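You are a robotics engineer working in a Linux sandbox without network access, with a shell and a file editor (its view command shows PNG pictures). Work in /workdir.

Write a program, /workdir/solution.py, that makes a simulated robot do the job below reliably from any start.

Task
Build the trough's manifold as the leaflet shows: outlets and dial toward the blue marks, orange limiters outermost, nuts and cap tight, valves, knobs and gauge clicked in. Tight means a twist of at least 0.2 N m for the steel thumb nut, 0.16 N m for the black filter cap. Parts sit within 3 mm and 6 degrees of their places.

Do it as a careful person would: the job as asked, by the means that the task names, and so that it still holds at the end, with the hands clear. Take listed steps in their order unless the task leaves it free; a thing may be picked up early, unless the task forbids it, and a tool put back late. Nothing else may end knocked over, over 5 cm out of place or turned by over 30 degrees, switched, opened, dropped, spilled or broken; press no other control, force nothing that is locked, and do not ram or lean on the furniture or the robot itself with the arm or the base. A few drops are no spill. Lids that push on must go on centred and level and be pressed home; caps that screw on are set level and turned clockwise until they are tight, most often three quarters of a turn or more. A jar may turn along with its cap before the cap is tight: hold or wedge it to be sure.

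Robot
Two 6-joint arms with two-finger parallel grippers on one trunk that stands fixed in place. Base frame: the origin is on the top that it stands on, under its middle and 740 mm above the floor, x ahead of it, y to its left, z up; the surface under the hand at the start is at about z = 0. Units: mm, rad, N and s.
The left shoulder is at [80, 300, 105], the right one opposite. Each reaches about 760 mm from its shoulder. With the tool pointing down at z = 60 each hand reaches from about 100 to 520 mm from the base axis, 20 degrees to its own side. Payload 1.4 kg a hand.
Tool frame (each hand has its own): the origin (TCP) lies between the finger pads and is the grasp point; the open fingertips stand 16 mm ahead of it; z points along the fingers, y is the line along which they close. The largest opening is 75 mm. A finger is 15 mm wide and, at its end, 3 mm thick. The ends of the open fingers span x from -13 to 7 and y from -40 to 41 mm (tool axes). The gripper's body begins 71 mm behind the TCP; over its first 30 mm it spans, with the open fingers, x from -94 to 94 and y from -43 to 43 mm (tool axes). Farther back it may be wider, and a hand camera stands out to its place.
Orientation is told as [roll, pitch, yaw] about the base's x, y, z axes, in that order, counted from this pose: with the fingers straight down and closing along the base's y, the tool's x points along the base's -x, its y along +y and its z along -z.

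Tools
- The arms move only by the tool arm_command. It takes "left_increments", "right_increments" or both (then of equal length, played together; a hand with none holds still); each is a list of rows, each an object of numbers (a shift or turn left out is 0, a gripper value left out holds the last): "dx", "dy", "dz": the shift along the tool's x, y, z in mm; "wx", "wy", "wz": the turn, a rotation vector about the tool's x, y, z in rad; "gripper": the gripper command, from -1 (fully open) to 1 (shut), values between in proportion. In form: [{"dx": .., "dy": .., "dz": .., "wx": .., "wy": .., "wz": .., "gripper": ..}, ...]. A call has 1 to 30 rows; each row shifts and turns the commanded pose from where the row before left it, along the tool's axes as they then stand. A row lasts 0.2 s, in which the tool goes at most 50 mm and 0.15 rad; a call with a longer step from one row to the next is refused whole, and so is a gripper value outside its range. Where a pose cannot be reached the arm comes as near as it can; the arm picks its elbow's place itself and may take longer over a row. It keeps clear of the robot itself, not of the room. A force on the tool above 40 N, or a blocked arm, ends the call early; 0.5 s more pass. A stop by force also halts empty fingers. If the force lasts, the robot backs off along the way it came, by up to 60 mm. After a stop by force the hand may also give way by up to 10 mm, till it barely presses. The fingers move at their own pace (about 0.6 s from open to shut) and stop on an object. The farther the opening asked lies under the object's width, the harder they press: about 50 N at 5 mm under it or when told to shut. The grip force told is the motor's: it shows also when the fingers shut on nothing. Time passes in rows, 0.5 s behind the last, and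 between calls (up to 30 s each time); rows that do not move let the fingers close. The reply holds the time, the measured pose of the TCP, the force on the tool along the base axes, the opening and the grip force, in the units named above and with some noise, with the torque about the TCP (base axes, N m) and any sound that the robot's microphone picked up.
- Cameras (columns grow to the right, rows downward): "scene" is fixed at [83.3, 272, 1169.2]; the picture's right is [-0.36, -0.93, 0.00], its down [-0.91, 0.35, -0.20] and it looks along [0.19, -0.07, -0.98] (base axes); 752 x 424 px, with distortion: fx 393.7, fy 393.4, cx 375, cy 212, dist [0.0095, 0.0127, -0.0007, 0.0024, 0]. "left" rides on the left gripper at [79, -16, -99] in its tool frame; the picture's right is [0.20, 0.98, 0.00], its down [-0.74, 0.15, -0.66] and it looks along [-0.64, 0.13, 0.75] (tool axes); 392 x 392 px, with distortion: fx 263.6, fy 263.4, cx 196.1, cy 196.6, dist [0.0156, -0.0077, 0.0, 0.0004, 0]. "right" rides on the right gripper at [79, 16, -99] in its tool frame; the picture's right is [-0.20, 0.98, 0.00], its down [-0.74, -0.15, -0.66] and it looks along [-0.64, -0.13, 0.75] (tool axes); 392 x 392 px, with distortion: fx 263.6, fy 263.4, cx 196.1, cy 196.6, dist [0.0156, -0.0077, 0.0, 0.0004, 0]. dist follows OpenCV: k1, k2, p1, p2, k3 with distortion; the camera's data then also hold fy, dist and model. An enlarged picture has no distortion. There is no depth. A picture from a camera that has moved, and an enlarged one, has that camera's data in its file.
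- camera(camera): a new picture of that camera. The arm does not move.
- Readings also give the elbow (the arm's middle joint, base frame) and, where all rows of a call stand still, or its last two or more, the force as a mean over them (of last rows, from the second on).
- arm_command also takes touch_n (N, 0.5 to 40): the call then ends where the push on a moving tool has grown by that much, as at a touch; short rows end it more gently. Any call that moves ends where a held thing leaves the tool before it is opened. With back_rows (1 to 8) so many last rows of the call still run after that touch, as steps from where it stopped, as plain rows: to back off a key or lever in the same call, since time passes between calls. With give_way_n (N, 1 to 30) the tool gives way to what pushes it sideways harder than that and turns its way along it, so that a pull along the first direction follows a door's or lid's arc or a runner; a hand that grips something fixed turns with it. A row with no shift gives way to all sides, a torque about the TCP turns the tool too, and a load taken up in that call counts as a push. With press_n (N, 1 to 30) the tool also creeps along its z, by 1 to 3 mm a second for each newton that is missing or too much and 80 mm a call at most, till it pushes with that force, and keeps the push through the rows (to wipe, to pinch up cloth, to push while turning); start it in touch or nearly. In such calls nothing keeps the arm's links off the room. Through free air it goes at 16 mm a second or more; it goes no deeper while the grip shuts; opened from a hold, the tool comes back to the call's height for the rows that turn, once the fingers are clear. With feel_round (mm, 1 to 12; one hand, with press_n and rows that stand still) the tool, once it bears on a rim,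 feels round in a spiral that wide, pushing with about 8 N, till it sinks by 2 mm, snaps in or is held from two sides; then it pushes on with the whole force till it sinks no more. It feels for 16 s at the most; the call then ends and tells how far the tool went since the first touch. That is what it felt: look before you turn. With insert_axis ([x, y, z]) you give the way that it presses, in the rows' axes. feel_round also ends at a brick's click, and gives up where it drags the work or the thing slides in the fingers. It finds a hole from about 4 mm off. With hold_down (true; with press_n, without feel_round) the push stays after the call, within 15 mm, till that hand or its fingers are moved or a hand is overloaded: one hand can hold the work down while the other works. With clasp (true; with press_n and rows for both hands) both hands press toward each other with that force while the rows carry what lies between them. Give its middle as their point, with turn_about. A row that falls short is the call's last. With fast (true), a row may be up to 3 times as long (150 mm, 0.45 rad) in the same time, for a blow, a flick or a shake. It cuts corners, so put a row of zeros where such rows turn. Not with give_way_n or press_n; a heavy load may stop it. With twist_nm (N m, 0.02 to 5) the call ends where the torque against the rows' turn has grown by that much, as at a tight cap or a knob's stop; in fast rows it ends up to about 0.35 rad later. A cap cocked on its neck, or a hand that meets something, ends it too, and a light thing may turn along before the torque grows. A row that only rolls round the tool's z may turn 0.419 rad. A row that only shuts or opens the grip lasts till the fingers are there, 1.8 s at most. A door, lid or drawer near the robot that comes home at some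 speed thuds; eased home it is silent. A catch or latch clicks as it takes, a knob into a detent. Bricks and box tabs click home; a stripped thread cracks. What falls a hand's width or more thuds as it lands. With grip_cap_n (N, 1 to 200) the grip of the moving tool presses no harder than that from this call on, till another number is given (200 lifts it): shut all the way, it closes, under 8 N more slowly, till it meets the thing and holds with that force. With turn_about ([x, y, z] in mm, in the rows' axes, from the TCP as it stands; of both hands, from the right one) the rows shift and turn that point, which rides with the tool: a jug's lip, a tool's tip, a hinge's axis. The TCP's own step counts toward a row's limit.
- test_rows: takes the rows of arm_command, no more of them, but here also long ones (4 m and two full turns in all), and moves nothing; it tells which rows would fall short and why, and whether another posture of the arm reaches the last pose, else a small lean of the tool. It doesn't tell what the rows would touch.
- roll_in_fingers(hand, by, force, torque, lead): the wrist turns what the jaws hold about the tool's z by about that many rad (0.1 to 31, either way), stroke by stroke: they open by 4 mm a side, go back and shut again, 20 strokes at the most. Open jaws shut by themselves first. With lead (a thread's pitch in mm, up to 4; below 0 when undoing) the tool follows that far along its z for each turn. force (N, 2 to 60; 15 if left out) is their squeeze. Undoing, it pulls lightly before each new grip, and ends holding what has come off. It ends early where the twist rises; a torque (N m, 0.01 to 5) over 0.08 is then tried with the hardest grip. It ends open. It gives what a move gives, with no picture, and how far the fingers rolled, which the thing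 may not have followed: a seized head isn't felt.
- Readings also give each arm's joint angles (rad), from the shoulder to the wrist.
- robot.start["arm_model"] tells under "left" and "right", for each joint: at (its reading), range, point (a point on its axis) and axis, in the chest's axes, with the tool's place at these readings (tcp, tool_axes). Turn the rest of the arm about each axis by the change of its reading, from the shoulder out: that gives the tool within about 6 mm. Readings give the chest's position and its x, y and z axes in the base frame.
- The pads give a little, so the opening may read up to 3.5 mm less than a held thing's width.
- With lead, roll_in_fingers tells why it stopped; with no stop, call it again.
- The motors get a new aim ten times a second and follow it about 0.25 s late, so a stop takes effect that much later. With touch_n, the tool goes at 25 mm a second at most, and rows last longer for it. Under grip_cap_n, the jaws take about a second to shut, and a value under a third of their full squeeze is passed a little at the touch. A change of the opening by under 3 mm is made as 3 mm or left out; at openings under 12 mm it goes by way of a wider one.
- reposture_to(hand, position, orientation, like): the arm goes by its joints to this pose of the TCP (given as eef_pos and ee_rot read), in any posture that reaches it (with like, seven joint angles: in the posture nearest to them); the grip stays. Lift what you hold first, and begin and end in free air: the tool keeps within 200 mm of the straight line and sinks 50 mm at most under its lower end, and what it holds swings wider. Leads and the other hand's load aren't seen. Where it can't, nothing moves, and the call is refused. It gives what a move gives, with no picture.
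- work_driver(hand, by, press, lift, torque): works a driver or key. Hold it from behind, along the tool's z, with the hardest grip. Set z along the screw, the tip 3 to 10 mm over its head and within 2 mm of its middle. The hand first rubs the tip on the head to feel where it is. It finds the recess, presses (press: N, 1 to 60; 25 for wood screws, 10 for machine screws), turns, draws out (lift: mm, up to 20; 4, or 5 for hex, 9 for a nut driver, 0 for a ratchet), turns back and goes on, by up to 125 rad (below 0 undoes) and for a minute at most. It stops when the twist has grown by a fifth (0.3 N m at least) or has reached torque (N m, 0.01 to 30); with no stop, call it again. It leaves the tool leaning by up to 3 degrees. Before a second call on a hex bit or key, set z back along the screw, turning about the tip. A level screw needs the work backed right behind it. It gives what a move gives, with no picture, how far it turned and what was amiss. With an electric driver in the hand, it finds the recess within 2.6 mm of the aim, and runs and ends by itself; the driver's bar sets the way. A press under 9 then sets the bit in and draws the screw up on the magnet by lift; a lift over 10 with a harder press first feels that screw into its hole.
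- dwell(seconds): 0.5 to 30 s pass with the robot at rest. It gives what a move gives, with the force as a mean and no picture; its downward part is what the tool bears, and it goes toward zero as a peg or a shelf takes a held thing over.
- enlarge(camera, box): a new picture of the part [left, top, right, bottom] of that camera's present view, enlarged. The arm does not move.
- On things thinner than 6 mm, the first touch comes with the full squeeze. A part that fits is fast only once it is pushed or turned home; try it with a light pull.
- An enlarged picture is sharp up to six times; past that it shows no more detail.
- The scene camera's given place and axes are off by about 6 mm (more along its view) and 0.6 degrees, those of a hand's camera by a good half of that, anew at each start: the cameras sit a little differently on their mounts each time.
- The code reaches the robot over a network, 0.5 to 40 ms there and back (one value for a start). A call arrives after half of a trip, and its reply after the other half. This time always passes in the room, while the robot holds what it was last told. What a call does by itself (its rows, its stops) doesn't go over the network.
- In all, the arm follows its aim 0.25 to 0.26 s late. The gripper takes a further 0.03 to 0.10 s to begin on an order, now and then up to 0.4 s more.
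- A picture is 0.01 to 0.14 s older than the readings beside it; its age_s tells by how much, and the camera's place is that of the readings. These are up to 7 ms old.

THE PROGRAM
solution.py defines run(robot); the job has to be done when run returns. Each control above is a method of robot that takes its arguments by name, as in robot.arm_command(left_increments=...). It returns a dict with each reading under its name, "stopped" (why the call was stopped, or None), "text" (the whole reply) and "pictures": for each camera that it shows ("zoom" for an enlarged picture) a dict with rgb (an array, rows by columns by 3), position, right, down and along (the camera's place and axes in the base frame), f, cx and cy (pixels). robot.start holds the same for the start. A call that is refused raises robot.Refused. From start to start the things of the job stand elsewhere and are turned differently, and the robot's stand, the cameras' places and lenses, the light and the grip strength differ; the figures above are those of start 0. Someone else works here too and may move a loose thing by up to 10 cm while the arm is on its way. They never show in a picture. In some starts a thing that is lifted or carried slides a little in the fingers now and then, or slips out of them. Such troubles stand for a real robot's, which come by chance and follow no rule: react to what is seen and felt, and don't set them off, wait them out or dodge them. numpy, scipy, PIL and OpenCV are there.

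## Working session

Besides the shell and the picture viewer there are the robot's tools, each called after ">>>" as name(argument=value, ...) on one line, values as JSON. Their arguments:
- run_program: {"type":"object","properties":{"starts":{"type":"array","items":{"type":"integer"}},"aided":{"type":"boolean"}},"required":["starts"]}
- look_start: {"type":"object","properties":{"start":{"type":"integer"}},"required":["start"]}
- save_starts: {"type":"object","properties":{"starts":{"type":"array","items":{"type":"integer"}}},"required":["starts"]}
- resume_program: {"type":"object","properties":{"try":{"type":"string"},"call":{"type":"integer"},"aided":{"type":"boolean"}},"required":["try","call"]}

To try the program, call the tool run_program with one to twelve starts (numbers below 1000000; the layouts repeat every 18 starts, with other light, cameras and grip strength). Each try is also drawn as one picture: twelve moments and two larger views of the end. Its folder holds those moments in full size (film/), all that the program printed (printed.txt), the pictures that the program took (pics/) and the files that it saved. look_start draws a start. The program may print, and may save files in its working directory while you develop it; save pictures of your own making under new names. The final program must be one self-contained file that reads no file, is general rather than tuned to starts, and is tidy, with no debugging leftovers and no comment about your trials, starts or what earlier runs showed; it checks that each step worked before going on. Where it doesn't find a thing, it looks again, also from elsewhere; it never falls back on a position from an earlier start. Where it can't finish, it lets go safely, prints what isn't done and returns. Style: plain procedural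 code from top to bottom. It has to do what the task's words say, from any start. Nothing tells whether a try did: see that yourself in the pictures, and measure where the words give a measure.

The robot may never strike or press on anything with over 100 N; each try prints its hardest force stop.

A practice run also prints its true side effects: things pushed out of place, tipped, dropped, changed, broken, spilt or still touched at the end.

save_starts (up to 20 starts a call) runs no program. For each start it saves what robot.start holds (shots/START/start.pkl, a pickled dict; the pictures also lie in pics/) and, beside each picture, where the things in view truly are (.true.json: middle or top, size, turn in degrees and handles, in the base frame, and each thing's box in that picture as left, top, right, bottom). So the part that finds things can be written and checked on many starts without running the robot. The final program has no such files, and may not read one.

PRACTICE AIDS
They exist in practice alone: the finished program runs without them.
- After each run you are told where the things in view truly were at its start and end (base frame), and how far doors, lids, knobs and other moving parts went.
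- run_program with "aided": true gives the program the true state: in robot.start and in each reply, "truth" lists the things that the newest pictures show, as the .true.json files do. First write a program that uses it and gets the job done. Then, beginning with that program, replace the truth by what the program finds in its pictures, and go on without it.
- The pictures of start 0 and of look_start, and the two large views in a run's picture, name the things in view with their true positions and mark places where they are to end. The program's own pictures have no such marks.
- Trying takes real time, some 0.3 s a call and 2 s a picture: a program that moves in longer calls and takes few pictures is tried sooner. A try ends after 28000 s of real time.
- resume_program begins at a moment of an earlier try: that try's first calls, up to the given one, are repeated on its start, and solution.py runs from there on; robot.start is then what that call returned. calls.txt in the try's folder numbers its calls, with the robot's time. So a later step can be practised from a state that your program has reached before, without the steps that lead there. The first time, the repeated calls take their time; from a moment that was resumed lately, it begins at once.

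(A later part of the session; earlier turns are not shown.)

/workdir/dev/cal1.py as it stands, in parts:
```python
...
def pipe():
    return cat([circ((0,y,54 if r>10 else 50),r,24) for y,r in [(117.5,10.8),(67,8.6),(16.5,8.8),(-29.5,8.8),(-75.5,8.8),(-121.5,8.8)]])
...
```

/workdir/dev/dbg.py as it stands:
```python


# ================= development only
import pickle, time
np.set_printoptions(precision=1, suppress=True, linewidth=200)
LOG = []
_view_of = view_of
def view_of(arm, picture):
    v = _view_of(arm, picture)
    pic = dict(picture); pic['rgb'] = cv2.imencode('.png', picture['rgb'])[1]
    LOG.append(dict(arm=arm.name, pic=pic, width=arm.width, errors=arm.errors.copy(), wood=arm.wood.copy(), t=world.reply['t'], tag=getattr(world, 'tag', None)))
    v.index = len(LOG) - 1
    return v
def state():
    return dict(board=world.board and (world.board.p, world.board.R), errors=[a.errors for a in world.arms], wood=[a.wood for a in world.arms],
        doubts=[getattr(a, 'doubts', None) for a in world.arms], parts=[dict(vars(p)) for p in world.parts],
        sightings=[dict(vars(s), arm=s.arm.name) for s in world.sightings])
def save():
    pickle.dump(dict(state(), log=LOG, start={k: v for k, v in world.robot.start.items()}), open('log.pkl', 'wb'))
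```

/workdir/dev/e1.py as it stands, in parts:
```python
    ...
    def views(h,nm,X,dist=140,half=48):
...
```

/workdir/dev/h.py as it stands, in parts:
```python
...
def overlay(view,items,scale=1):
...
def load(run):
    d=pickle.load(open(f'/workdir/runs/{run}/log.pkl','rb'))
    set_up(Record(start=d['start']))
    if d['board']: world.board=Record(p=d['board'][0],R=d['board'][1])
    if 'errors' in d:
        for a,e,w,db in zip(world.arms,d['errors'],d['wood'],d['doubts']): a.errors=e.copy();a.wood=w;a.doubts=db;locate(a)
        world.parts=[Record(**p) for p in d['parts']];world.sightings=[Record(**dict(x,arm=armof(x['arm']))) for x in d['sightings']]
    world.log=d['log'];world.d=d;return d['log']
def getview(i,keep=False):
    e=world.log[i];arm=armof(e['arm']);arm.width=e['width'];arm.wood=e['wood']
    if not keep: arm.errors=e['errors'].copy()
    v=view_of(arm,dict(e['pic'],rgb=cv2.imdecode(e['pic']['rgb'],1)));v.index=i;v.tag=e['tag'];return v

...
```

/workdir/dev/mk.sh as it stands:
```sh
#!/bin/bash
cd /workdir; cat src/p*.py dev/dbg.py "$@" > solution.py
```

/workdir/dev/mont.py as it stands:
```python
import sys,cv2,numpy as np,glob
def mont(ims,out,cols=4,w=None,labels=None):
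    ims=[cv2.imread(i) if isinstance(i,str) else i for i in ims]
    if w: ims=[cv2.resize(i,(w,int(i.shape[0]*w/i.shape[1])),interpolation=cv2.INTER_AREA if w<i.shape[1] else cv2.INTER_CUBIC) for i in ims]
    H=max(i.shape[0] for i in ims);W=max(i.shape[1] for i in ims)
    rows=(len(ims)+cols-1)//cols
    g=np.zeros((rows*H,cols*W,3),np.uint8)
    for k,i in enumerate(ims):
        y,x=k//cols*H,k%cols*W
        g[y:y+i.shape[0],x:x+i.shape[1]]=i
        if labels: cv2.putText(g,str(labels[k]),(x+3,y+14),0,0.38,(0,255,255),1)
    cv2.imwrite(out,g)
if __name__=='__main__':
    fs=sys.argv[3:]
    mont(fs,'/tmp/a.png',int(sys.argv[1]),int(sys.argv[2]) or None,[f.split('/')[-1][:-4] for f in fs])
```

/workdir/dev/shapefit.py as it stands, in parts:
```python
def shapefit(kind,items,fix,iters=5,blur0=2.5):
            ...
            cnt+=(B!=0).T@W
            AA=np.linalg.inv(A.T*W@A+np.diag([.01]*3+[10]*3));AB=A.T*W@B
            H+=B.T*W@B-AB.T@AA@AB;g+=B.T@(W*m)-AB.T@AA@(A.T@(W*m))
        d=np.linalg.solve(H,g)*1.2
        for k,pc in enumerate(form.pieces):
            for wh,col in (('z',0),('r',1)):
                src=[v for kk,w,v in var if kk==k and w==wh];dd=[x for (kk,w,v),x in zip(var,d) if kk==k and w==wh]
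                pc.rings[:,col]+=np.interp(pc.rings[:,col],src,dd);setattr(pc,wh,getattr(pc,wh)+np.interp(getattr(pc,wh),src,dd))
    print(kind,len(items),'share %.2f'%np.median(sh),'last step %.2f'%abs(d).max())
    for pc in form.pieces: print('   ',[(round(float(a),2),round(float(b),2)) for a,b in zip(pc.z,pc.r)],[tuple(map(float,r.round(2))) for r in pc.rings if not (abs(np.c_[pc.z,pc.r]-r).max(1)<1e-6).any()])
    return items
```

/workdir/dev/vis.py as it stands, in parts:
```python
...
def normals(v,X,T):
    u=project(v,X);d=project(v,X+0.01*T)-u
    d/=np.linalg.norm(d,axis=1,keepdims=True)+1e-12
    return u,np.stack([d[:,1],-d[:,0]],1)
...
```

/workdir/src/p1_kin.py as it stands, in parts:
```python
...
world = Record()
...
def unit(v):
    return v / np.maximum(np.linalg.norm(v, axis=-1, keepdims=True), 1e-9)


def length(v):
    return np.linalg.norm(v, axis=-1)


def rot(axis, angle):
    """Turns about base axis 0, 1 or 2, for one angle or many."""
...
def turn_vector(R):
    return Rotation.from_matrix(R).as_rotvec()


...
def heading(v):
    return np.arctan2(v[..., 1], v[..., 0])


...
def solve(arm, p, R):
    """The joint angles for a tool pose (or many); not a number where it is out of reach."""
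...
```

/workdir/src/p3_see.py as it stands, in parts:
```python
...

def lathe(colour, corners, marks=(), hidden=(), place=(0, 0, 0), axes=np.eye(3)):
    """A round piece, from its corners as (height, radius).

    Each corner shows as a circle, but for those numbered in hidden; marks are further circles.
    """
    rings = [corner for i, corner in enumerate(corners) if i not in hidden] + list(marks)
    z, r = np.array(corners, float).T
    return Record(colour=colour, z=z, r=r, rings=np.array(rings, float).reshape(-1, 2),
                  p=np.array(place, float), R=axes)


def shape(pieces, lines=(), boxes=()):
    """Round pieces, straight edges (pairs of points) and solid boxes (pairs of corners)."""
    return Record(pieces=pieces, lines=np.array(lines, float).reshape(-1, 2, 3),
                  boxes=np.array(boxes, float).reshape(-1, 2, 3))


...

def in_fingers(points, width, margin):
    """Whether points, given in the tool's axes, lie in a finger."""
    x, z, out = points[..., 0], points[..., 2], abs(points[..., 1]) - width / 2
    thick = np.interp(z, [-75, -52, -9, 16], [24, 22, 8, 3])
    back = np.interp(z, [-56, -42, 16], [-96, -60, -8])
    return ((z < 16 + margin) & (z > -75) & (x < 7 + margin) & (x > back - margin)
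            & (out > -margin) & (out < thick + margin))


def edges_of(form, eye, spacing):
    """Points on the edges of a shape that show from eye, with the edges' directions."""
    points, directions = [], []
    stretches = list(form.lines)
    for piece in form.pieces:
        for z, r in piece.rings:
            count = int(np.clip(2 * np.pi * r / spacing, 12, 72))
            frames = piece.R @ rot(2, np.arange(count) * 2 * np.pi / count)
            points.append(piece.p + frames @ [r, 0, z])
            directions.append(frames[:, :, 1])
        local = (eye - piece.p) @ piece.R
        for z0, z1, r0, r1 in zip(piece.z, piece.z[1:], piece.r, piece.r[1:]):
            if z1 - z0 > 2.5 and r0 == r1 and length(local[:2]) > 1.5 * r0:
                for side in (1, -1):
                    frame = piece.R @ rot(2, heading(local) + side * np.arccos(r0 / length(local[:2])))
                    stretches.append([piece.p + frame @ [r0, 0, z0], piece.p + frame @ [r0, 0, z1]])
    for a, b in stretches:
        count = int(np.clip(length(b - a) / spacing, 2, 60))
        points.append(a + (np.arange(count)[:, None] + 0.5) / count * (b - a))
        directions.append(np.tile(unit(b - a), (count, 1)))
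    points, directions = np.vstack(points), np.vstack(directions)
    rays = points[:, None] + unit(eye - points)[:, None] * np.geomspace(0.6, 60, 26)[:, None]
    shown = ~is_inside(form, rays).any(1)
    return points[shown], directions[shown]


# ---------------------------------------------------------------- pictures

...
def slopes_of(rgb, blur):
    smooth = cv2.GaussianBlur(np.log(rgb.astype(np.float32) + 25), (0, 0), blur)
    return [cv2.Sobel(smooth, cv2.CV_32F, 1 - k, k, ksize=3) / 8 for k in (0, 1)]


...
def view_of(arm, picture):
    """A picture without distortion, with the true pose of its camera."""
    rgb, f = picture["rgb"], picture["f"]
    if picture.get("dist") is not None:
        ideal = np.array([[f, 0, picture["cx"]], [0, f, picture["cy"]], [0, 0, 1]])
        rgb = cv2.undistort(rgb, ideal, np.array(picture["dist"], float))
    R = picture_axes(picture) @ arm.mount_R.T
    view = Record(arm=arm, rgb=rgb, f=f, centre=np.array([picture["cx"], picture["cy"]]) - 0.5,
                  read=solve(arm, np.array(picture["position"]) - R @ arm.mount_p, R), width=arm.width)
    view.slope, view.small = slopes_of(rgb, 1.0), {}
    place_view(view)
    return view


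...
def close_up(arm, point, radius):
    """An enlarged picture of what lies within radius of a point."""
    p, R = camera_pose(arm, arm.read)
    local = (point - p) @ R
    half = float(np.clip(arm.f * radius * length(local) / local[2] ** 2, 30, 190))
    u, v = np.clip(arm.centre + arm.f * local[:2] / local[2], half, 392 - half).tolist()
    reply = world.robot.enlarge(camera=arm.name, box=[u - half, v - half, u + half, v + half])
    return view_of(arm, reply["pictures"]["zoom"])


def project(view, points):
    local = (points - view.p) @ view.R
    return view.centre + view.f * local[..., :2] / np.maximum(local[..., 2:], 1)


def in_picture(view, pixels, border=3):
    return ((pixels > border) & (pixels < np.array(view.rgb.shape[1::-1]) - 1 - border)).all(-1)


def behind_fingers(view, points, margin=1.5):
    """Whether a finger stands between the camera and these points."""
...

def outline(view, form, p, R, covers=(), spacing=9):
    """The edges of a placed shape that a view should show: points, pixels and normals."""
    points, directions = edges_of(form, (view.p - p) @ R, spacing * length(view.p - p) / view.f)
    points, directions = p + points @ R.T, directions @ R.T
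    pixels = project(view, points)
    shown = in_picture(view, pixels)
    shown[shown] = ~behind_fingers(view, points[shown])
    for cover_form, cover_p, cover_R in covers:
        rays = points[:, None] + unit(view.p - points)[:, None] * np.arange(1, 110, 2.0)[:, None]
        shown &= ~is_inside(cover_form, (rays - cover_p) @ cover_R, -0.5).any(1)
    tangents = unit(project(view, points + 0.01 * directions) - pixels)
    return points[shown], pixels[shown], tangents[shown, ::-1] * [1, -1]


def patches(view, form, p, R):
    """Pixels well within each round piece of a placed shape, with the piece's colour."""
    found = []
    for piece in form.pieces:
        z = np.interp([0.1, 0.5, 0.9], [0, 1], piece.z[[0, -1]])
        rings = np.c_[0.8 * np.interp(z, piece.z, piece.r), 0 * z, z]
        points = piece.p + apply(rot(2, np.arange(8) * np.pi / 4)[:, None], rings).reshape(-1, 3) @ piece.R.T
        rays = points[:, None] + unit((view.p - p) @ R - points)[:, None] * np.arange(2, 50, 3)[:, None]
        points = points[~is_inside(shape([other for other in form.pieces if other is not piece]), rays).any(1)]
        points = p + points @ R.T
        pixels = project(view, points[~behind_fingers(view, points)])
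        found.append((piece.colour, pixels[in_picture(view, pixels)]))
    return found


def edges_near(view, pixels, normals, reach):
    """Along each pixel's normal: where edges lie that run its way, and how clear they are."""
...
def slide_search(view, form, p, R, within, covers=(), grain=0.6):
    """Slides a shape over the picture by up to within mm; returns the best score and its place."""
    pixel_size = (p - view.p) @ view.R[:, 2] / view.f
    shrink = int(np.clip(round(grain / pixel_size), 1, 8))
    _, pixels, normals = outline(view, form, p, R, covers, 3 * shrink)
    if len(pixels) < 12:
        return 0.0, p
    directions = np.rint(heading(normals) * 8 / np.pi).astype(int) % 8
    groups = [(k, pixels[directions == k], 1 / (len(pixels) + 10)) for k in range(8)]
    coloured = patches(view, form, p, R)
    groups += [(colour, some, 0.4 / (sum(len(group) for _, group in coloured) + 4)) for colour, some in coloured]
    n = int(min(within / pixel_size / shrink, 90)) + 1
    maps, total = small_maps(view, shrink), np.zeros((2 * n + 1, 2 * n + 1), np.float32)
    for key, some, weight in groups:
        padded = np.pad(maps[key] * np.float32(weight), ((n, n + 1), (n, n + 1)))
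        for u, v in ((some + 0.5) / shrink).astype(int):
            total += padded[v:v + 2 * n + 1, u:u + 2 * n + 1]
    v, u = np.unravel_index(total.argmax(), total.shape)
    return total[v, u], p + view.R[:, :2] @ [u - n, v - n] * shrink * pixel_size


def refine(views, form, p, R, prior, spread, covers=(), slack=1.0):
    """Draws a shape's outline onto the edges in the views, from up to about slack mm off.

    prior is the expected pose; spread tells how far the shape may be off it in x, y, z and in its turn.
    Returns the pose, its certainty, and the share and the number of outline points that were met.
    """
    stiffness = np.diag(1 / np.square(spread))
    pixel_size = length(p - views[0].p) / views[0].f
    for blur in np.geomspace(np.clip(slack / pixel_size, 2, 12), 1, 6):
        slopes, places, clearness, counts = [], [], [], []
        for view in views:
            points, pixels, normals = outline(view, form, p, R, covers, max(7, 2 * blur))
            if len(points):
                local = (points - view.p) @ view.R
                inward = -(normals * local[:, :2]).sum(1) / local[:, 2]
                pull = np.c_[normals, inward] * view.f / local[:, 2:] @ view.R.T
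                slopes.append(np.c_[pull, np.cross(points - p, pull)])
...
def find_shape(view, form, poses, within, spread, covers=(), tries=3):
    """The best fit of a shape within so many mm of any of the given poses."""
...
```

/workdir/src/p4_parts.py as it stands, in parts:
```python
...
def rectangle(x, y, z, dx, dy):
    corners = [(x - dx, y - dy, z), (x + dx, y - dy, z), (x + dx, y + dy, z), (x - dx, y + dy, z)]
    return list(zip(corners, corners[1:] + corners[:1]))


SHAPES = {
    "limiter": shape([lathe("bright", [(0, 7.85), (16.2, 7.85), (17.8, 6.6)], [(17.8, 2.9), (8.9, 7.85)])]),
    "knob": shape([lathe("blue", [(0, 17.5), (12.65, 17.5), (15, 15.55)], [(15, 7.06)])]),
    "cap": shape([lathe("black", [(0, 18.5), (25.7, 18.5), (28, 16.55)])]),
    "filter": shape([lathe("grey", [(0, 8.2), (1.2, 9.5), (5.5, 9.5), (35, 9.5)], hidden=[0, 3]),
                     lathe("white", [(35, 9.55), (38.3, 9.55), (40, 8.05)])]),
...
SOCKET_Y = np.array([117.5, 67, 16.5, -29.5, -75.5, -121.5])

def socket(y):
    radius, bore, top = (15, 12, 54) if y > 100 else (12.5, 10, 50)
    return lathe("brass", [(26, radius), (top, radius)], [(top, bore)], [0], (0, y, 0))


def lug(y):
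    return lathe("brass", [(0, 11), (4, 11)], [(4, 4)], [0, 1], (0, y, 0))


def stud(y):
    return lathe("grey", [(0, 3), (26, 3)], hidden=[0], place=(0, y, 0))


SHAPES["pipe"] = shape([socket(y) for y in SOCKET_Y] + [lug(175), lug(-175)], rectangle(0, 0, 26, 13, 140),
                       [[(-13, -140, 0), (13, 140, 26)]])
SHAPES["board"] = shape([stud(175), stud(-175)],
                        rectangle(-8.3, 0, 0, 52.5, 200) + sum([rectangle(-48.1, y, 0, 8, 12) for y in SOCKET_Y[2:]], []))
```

View /tmp/a.png

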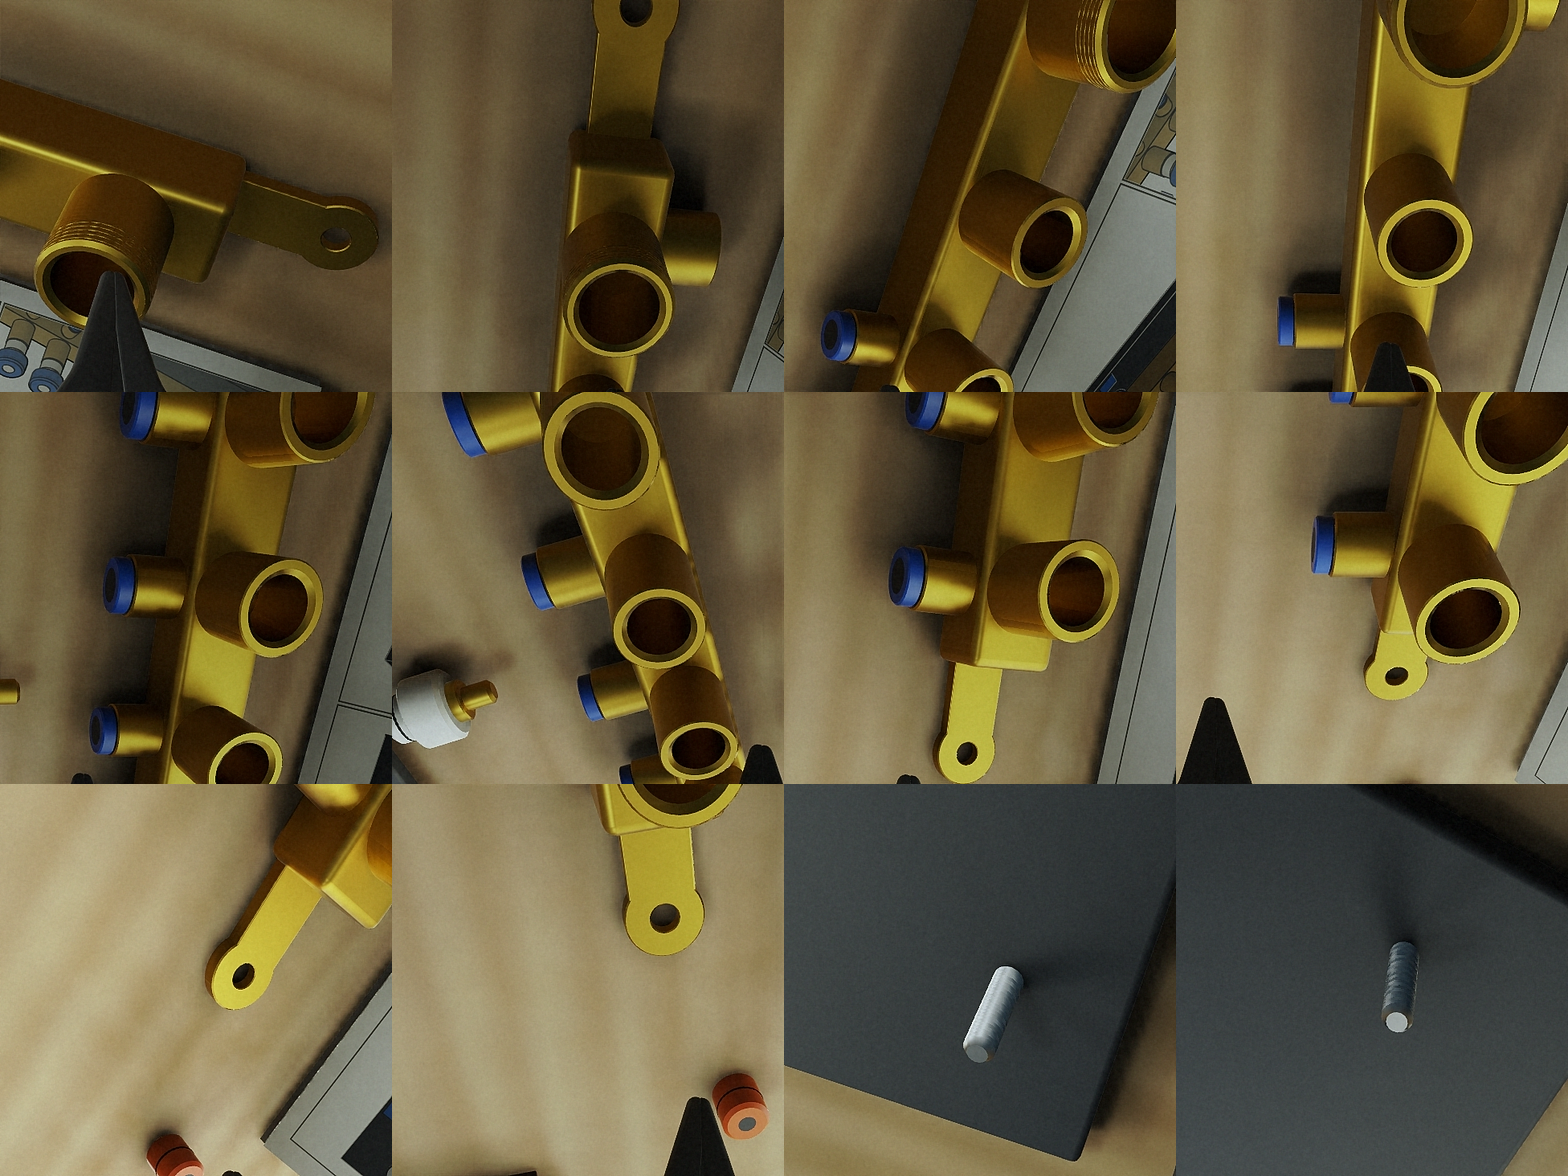

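```bash
cd /workdir && python3 - <<'E'
s=open('src/p4_parts.py').read()
s=s[:s.index('def socket(y)')]+'''def socket(y):
    radius, mouth, bore, top = (15, 12, 10.5, 54) if y > 100 else (12.5, 9.9, 8.8, 50)
    return lathe("brass", [(26, radius), (top, radius)], [(top, mouth)], [0], (0, y, 0))


def outlet(y):
    return lathe("blue", [(32, 8.5), (37, 8.5)], place=(0, y, 13), axes=rot(1, -np.pi / 2))


def lug(y):
    return lathe("brass", [(0, 11), (4, 11)], [(4, 4)], [0, 1], (0, y, 0))


def stud(y):
    return lathe("grey", [(0, 3), (25, 3), (26, 2.2)], hidden=[0, 1], place=(0, y, 0))


SHAPES["pipe"] = shape([socket(y) for y in SOCKET_Y] + [lug(175), lug(-175)], [], [[(-13, -140, 0), (13, 140, 26)]])
SHAPES["board"] = shape([stud(175), stud(-175)],
                        rectangle(-8.3, 0, 0, 52.5, 200) + sum([rectangle(-48.1, y, 0, 8, 12) for y in SOCKET_Y[2:]], []))
'''
open('src/p4_parts.py','w').write(s)
E
cat > /tmp/a.py <<'E'
exec(open('/workdir/dev/h.py').read())
from scipy.optimize import least_squares
ims=[]
for s in (0,17,5):
    log=load(f'014_start{s}');pipe=[p for p in world.parts if p.kind=='pipe'][0]
    V=[getview(i,True) for i,e in enumerate(log) if e['tag'] and e['tag'][0]=='pipe']
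    ph=[v for v in V if v.tag[2]=='photo'];zo=[v for v in V if v.tag[2]=='zoom']
    v=ph[4]
    fs=[find_shape(v,SHAPES['pipe'],[(pipe.p,rot(2,a+d)@pipe.R) for d in np.radians([-3,-1.5,0,1.5,3])],35,[20,20,3,.02,.02,.05]) for a in (0,np.pi)]
    print(s,[(round(f.share,2),round(f.colour,2),f.p,round(float(heading(f.R[:,0])),3)) for f in fs])
    f=max(fs,key=lambda f:f.share)
    f=refine(ph,SHAPES['pipe'],f.p,f.R,(f.p,f.R),[5,5,2,.02,.02,.05],slack=3);print('  ',f.p,f.share,turn_vector(f.R)*1000)
    # every socket on its own in every zoom
    for y in list(SOCKET_Y)+[175,-175]:
        form=shape([socket(y) if abs(y)<170 else lug(y)]);res=[]
        for v in zo:
            g=refine([v],SHAPES['pipe'],f.p,f.R,(f.p,f.R),[3,3,3,.02,.02,.01],slack=2)
            h=refine([v],form,g.p,g.R,(g.p,g.R),[2,2,2,1e-4,1e-4,1e-5],slack=1)
            if h.count>15 and g.count>1.5*h.count: res.append((h.p-g.p)@g.R)
        if res: print('     ',y,len(res),np.median(res,0))
    if s==0:
        for v in zo[:8]:
            g=refine([v],SHAPES['pipe'],f.p,f.R,(f.p,f.R),[3,3,3,.02,.02,.01],slack=2)
            ims.append(overlay(v,[(shape(SHAPES['pipe'].pieces+[outlet(y) for y in SOCKET_Y[2:]],rectangle(0,0,26,13,140)+rectangle(0,0,0,13,140)+rectangle(0,0,4,9,175),SHAPES['pipe'].boxes),g.p,g.R)]));print(g.p-f.p,round(g.share,2),end=';')
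mont(ims,'/tmp/a.png',4)
E
OMP_NUM_THREADS=1 python3 /tmp/a.py
```

```text
0 [(np.float64(0.78), 0.73, array([487.91, 271.39,   0.94]), 0.013), (np.float64(0.56), 0.66, array([492.24, 261.59,  -2.92]), 3.141)]
   [487.02 272.63  -2.19] 0.6412714429868819 [ 3.15 17.28 10.69]
      117.5 2 [-0.06  0.42 -1.58]
      67.0 1 [ 1.4  -0.82 -1.63]
      16.5 3 [-0.04  0.02  0.21]
      -29.5 2 [ 0.06 -0.85 -1.49]
      -75.5 4 [ 0.11 -0.58 -1.22]
      -121.5 2 [-0.21 -0.03  0.36]
[-0.53  2.94 -7.35] 0.81;[-1.6   0.08 -8.53] 0.7;[-3.38 -0.54  7.38] 0.54;[ 0.33 -0.72  1.46] 0.65;[-0.7  -0.84  3.68] 0.92;[0.12 0.5  1.75] 0.8;[-3.22 -0.1   2.12] 0.88;[-3.45  2.65  5.74] 0.85;17 [(np.float64(0.72), 0.9, array([492.97, -12.03,   3.19]), -0.024), (np.float64(0.51), 0.84, array([496.54, -23.02,  -1.7 ]), 3.133)]
   [491.15 -10.26  -0.66] 0.6000904608124393 [  2.26  31.22 -15.51]
      117.5 3 [ 0.18 -0.04 -0.61]
      67.0 2 [-0.7  -0.45  0.32]
      16.5 2 [ 0.16 -0.19 -0.34]
      -29.5 2 [ 0.52 -0.61 -0.87]
      -75.5 2 [ 0.64 -0.22 -1.15]
      -121.5 2 [ 0.55 -0.58 -0.99]
5 [(np.float64(0.52), 0.81, array([454.01, 322.29,   4.85]), -0.202), (np.float64(0.63), 0.77, array([457.11, 313.24,   2.15]), 3.009)]
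   [457.38 312.71   2.62] 0.5925291643691956 [  -3.14  -13.39 3007.98]
      117.5 2 [-0.37  2.6  -2.62]
      67.0 4 [-0.11 -1.04  0.9 ]
      16.5 2 [-0.42  0.8  -1.26]
      -29.5 4 [-0.45  0.32 -0.95]
      -75.5 2 [-0.48  0.62 -1.23]
      -121.5 2 [-0.17  0.07 -0.48]
```

View /tmp/a.png

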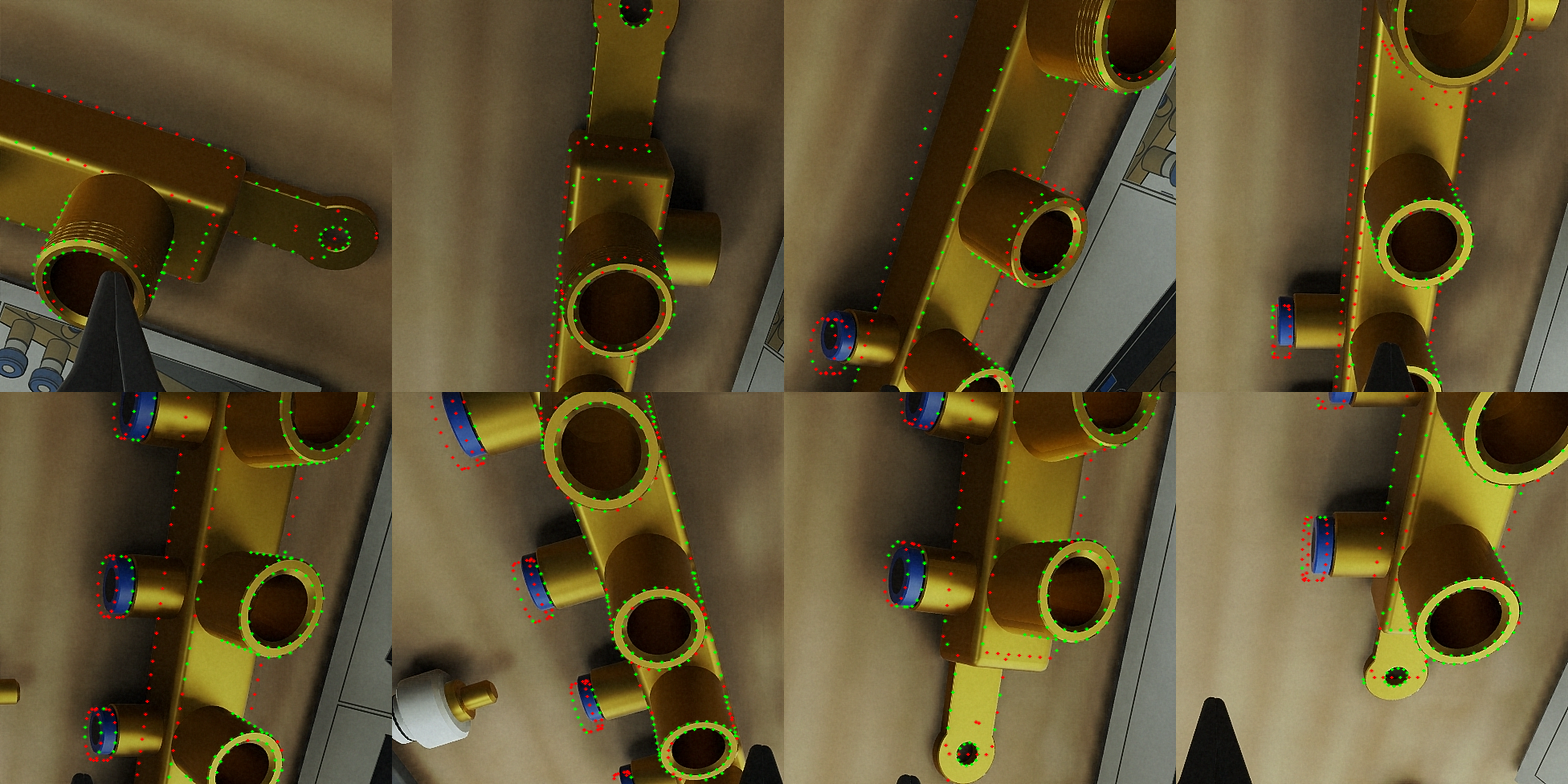

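```bash
cd /workdir && cat > dev/parfit.py <<'E'
from scipy.spatial import cKDTree
def parfit(make,P,items,held=(),iters=6,blur0=4,spread=(3,3,3,.015,.015,.015)):
    """items: [view,p,R,prior_p,prior_R]"""
    names=[k for k in P if k not in held];P0=dict(P)
    for it in range(iters):
        blur=max(1.0,blur0*0.7**it);form=make(P);forms=[make(dict(P,**{k:P[k]+0.1})) for k in names]
        H=np.eye(len(names))*0.5;g=np.array([P0[k]-P[k] for k in names])*0.5;sh=[]
        for x in items:
            v=x[0];f=refine([v],form,x[1],x[2],(x[3],x[4]),spread,slack=1.0 if it<2 else 0.4);p,R=x[1],x[2]=f.p,f.R;sh.append(f.share)
            pts,px,n=outline(v,form,p,R,spacing=5)
            if len(pts)<20: continue
            pl,cl=edges_near(v,px,n,12);w=cl*np.exp(-.5*(pl/blur)**2);w/=w.sum(1,keepdims=True)+.25;W=w.sum(1);m=(w*pl).sum(1)/np.maximum(W,1e-9);W=W/4
            loc=(pts-v.p)@v.R;pull=np.c_[n,-(n*loc[:,:2]).sum(1)/loc[:,2]]*v.f/loc[:,2:]@v.R.T
            A=np.c_[pull,np.cross(pts-p,pull)];B=np.zeros((len(pts),len(names)));eye=(v.p-p)@R;sp=5*length(v.p-p)/v.f
            for j,fm in enumerate(forms):
                q=p+edges_of(fm,eye,sp)[0]@R.T;d,i=cKDTree(q).query(pts);B[:,j]=((q[i]-pts)*pull).sum(1)/0.1*(d<0.45)
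            AA=np.linalg.inv(A.T*W@A+np.diag(1/np.square(spread)));AB=A.T*W@B
            off=np.r_[x[3]-p,turn_vector(x[4]@R.T)]/np.square(spread)
            H+=B.T*W@B-AB.T@AA@AB;g+=B.T@(W*m)-AB.T@AA@(A.T@(W*m)+off)
        d=np.linalg.solve(H,g)
        for k,x in zip(names,d): P[k]+=float(np.clip(x,-1,1))
    sd=np.sqrt(np.diag(np.linalg.inv(H)))
    print('share %.2f'%np.median(sh),', '.join(f'{k}={P[k]:.2f}~{s:.2f}' for k,s in zip(names,sd)))
    return P
E
cat > /tmp/a.py <<'E'
exec(open('/workdir/dev/h.py').read());exec(open('/workdir/dev/parfit.py').read())
P=dict(ya=117.5,yb=67,yc=16.5,pitch=46,Ra=15,ma=12.6,ba=11.4,ca=1.3,ta=54,Rb=12.5,mb=9.9,bb=8.6,cb=1.4,tb=50,lug=175,lr=11,hr=4,lt=4,sw=9,bw=12.5,bh=25.5,ya_end=141,yb_end=141,oz=13,orad=8,ox0=31.5,ox1=35.5,obr=9)
def make(P):
    p=Record(**P);ys=[p.yc-k*p.pitch for k in range(4)]
    pcs=[lathe('brass',[(26,p.Ra),(p.ta,p.Ra)],[(p.ta,p.ma),(p.ta-p.ca,p.ba)],[0],(0,p.ya,0))]
    pcs+=[lathe('brass',[(26,p.Rb),(p.tb,p.Rb)],[(p.tb,p.mb),(p.tb-p.cb,p.bb)],[0],(0,y,0)) for y in [p.yb]+ys]
    pcs+=[lathe('brass',[(0,p.lr),(p.lt,p.lr)],[(p.lt,p.hr)],[0],(0,y,0)) for y in (p.lug,-p.lug)]
    pcs+=[lathe('blue',[(p.ox0,p.orad),(p.ox1,p.orad)],hidden=[0],place=(0,y,p.oz),axes=rot(1,-np.pi/2)) for y in ys]
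    pcs+=[lathe('brass',[(13,p.obr),(p.ox0,p.obr)],hidden=[0],place=(0,y,p.oz),axes=rot(1,-np.pi/2)) for y in ys]
    lines=[((s*p.sw,t*143,p.lt),(s*p.sw,t*168,p.lt)) for s in (1,-1) for t in (1,-1)]
    f=shape(pcs,lines,[[(-13,-141,0),(13,141,26)],[(-9,-171,0),(9,171,5)]][:1])
    return f
_inside=is_inside
def is_inside(form,points,depth=0.25):
    r=_inside(form,points,depth)
    for pc in form.pieces:
        if len(pc.rings)==3:
            l=points-pc.p;r&=~((length(l[...,:2])<pc.rings[1,1])&(l[...,2]>40))
    return r
items=[]
for s,p0,yaw in ((0,(487.6,272,0),.012),(17,(492,-11,0),-.018),(5,(457.3,313,0),3.008)):
    log=load(f'014_start{s}');p0=np.array(p0,float);R0=rot(2,yaw)
    for i,e in enumerate(log):
        if e['tag'] and e['tag'][0]=='pipe':
            v=getview(i,True);f=find_shape(v,make(P),[(p0,R0)],4,[2,2,2,.01,.01,.01]);items.append([v,f.p,f.R,p0,R0])
P=parfit(make,P,items,held=('ta','bw','bh','ya_end','yb_end'),iters=7,spread=(1.5,1.5,1.5,.008,.008,.006))
print(np.array([x[1]-x[3] for x in items]).std(0),np.array([x[1]-x[3] for x in items]).mean(0))
mont([overlay(x[0],[(make(P),x[1],x[2])]) for x in items[21:37:2]],'/tmp/a.png',4)
E
time OMP_NUM_THREADS=1 python3 /tmp/a.py
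```

```text
share 0.75 ya=118.34~0.15, yb=66.87~0.14, yc=16.66~0.12, pitch=46.15~0.05, Ra=14.14~0.04, ma=12.54~0.05, ba=11.30~0.05, ca=1.60~0.10, Rb=12.31~0.02, mb=9.92~0.02, bb=8.53~0.02, cb=1.63~0.04, tb=52.65~0.11, lug=175.31~0.18, lr=10.73~0.04, hr=3.92~0.05, lt=3.53~0.16, sw=8.88~0.04, oz=11.53~0.15, orad=7.87~0.04, ox0=30.25~0.06, ox1=34.97~0.06, obr=8.89~0.03
[0.79 1.36 1.26] [-0.41  0.27 -0.88]
real	3m4.879s
user	3m4.066s
sys	0m0.804s
```

View /tmp/a.png

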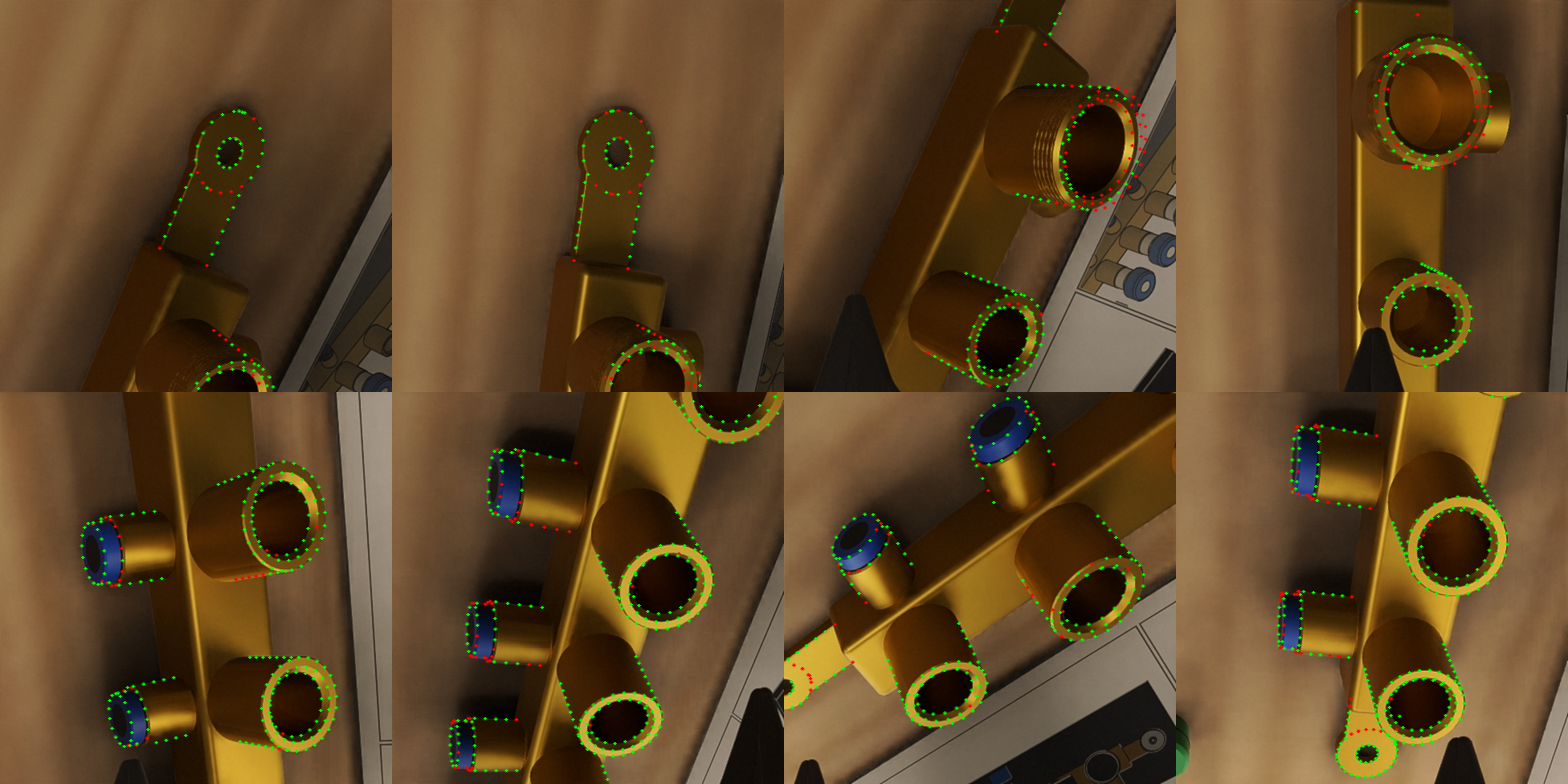

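```bash
cd /workdir && python3 - <<'E'
s=open('src/p3_see.py').read()
a=s.index('def lathe(');b=s.index('def in_fingers')
s=s[:a]+'''def lathe(colour, corners, marks=(), hidden=(), place=(0, 0, 0), axes=np.eye(3), bore=0):
    """A round piece, from its corners as (height, radius).

    Each corner shows as a circle, but for those numbered in hidden; marks are further circles.
    """
    rings = [corner for i, corner in enumerate(corners) if i not in hidden] + list(marks)
    z, r = np.array(corners, float).T
    return Record(colour=colour, z=z, r=r, rings=np.array(rings, float).reshape(-1, 2), bore=bore,
                  p=np.array(place, float), R=axes)


def shape(pieces, lines=(), boxes=()):
    """Round pieces, straight edges (pairs of points) and solid boxes (pairs of corners)."""
    return Record(pieces=pieces, lines=np.array(lines, float).reshape(-1, 2, 3),
                  boxes=np.array(boxes, float).reshape(-1, 2, 3))


def is_inside(form, points, depth=0.25):
    inside = np.zeros(points.shape[:-1], bool)
    for piece in form.pieces:
        x, y, z = np.moveaxis((points - piece.p) @ piece.R, -1, 0)
        out = x * x + y * y
        near = (out < (piece.r.max() - depth) ** 2) & (out >= piece.bore ** 2)
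        radius = np.minimum(np.interp(z[near] - depth, piece.z, piece.r, 0, 0),
                            np.interp(z[near] + depth, piece.z, piece.r, 0, 0))
        inside[near] |= np.sqrt(out[near]) < radius - depth
    for low, high in form.boxes:
        inside |= ((points > low + depth) & (points < high - depth)).all(-1)
    return inside


'''+s[b:]
s=s.replace('''    """Points on the edges of a shape that show from eye, with the edges' directions."""''','''    """Points on the edges of a shape as seen from eye, with the edges' directions."""''')
a=s.index("    points, directions = np.vstack(points), np.vstack(directions)");b=s.index('# ---------------------------------------------------------------- pictures')
s=s[:a]+"    return np.vstack(points), np.vstack(directions)\n\n\n"+s[b:]
a=s.index('def outline(');b=s.index('def patches(')
s=s[:a]+'''def outline(view, form, p, R, covers=(), spacing=9):
    """The edges of a placed shape that a view should show: points, pixels and normals."""
    points, directions = edges_of(form, (view.p - p) @ R, spacing * view.range / view.f)
    points, directions = p + points @ R.T, directions @ R.T
    shown = in_picture(view, project(view, points))
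    shown[shown] = ~behind_fingers(view, points[shown])
    screens = [(form, p, R, np.geomspace(0.6, 60, 26), 0.25)]
    screens += [(*cover, np.arange(1, 110, 2.0), -0.5) for cover in covers]
    for screen, screen_p, screen_R, steps, depth in screens:
        rays = points[shown, None] + unit(view.p - points[shown])[:, None] * steps[:, None]
        shown[shown] = ~is_inside(screen, (rays - screen_p) @ screen_R, depth).any(1)
    points, pixels = points[shown], project(view, points[shown])
    tangents = unit(project(view, points + 0.01 * directions[shown]) - pixels)
    return points, pixels, tangents[:, ::-1] * [1, -1]


'''+s[b:]
s=s.replace("    view.slope, view.small = slopes_of(rgb, 1.0), {}","    view.slope, view.small, view.range = slopes_of(rgb, 1.0), {}, 300")
s=s.replace('''    return view_of(arm, reply["pictures"]["zoom"])''','''    view = view_of(arm, reply["pictures"]["zoom"])
    view.range = length(local)
    return view''')
s=s.replace("    pixel_size = (p - view.p) @ view.R[:, 2] / view.f\n","    pixel_size = min((p - view.p) @ view.R[:, 2], view.range) / view.f\n")
s=s.replace("    pixel_size = length(p - views[0].p) / views[0].f\n","    pixel_size = views[0].range / views[0].f\n")
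open('src/p3_see.py','w').write(s)
s=open('dev/h.py').read()
s=s.replace("v.index=i;v.tag=e['tag'];return v","v.index=i;v.tag=e['tag'];v.range=e.get('range',220 if v.f>270 else 300);return v")
open('dev/h.py','w').write(s)
s=open('dev/parfit.py').read()
s=s.replace("sp=5*length(v.p-p)/v.f","sp=5*v.range/v.f")
open('dev/parfit.py','w').write(s)
s=open('dev/dbg.py').read()
s=s.replace("def state():","""_close_up = close_up
def close_up(*a, **k):
    v = _close_up(*a, **k); LOG[-1]['range'] = v.range
    return v
def state():""")
open('dev/dbg.py','w').write(s)
E
cat > /tmp/a.py <<'E'
exec(open('/workdir/dev/h.py').read());exec(open('/workdir/dev/parfit.py').read())
P=dict(ya=118,yb=67,yc=16.6,pitch=46.1,Ra=15,Ra2=14,ta2=51,ma=12.5,ba=11.3,ca=1.6,ta=52,Rb=12.4,mb=9.9,bb=8.55,cb=1.6,tb=53,lug=175,lr=10.9,hr=4,lt=4,sw=9,oz=12,orad=8,ox0=30.3,ox1=35,obr=9)
def make(P):
    p=Record(**P);ys=[p.yc-k*p.pitch for k in range(4)]
    pcs=[lathe('brass',[(26,p.Ra),(p.ta2,p.Ra),(p.ta,p.Ra2)],[(p.ta,p.ma),(p.ta-p.ca,p.ba)],[0,1],(0,p.ya,0),bore=p.ma)]
    pcs+=[lathe('brass',[(26,p.Rb),(p.tb,p.Rb)],[(p.tb,p.mb),(p.tb-p.cb,p.bb)],[0],(0,y,0),bore=p.mb) for y in [p.yb]+ys]
    pcs+=[lathe('brass',[(0,p.lr),(p.lt,p.lr)],[(p.lt,p.hr)],[0],(0,y,0)) for y in (p.lug,-p.lug)]
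    pcs+=[lathe('blue',[(p.ox0,p.orad),(p.ox1,p.orad)],hidden=[0],place=(0,y,p.oz),axes=rot(1,-np.pi/2)) for y in ys]
    pcs+=[lathe('brass',[(13,p.obr),(p.ox0,p.obr)],hidden=[0],place=(0,y,p.oz),axes=rot(1,-np.pi/2)) for y in ys]
    lines=[((s*p.sw,t*143,p.lt),(s*p.sw,t*168,p.lt)) for s in (1,-1) for t in (1,-1)]
    return shape(pcs,lines,[[(-13,-141,0),(13,141,26)],[(-8,-170,0),(8,170,5.5)]])
items=[]
for s,p0,yaw in ((0,(487.6,272,0),.012),(17,(492,-11,0),-.018),(5,(457.3,313,0),3.008)):
    log=load(f'014_start{s}');p0=np.array(p0,float);R0=rot(2,yaw)
    for i,e in enumerate(log):
        if e['tag'] and e['tag'][0]=='pipe':
            v=getview(i,True);f=find_shape(v,make(P),[(p0,R0)],4,[2,2,2,.01,.01,.01]);items.append([v,f.p,f.R,p0,R0])
P=parfit(make,P,items,held=('ta2','lug'),iters=7,spread=(1.5,1.5,1.5,.008,.008,.006))
print(np.array([x[1]-x[3] for x in items]).std(0),np.array([x[1]-x[3] for x in items]).mean(0))
mont([overlay(x[0],[(make(P),x[1],x[2])]) for x in [items[k] for k in (1,3,25,27)]],'/tmp/a.png',4)
E
time OMP_NUM_THREADS=1 python3 /tmp/a.py
```

```text
share 0.79 ya=118.09~0.13, yb=66.67~0.14, yc=16.59~0.12, pitch=46.06~0.04, Ra=14.19~0.04, Ra2=13.98~0.04, ma=12.34~0.05, ba=10.95~0.05, ca=1.65~0.09, ta=51.18~0.24, Rb=12.26~0.01, mb=9.89~0.02, bb=8.51~0.02, cb=1.63~0.04, tb=52.13~0.22, lr=10.75~0.04, hr=3.89~0.05, lt=2.59~0.26, sw=8.92~0.04, oz=10.97~0.24, orad=7.89~0.04, ox0=30.23~0.05, ox1=34.93~0.05, obr=8.88~0.03
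[0.7  1.53 1.4 ] [-0.41  0.28 -0.17]
real	0m42.020s
user	0m41.241s
sys	0m0.768s
```

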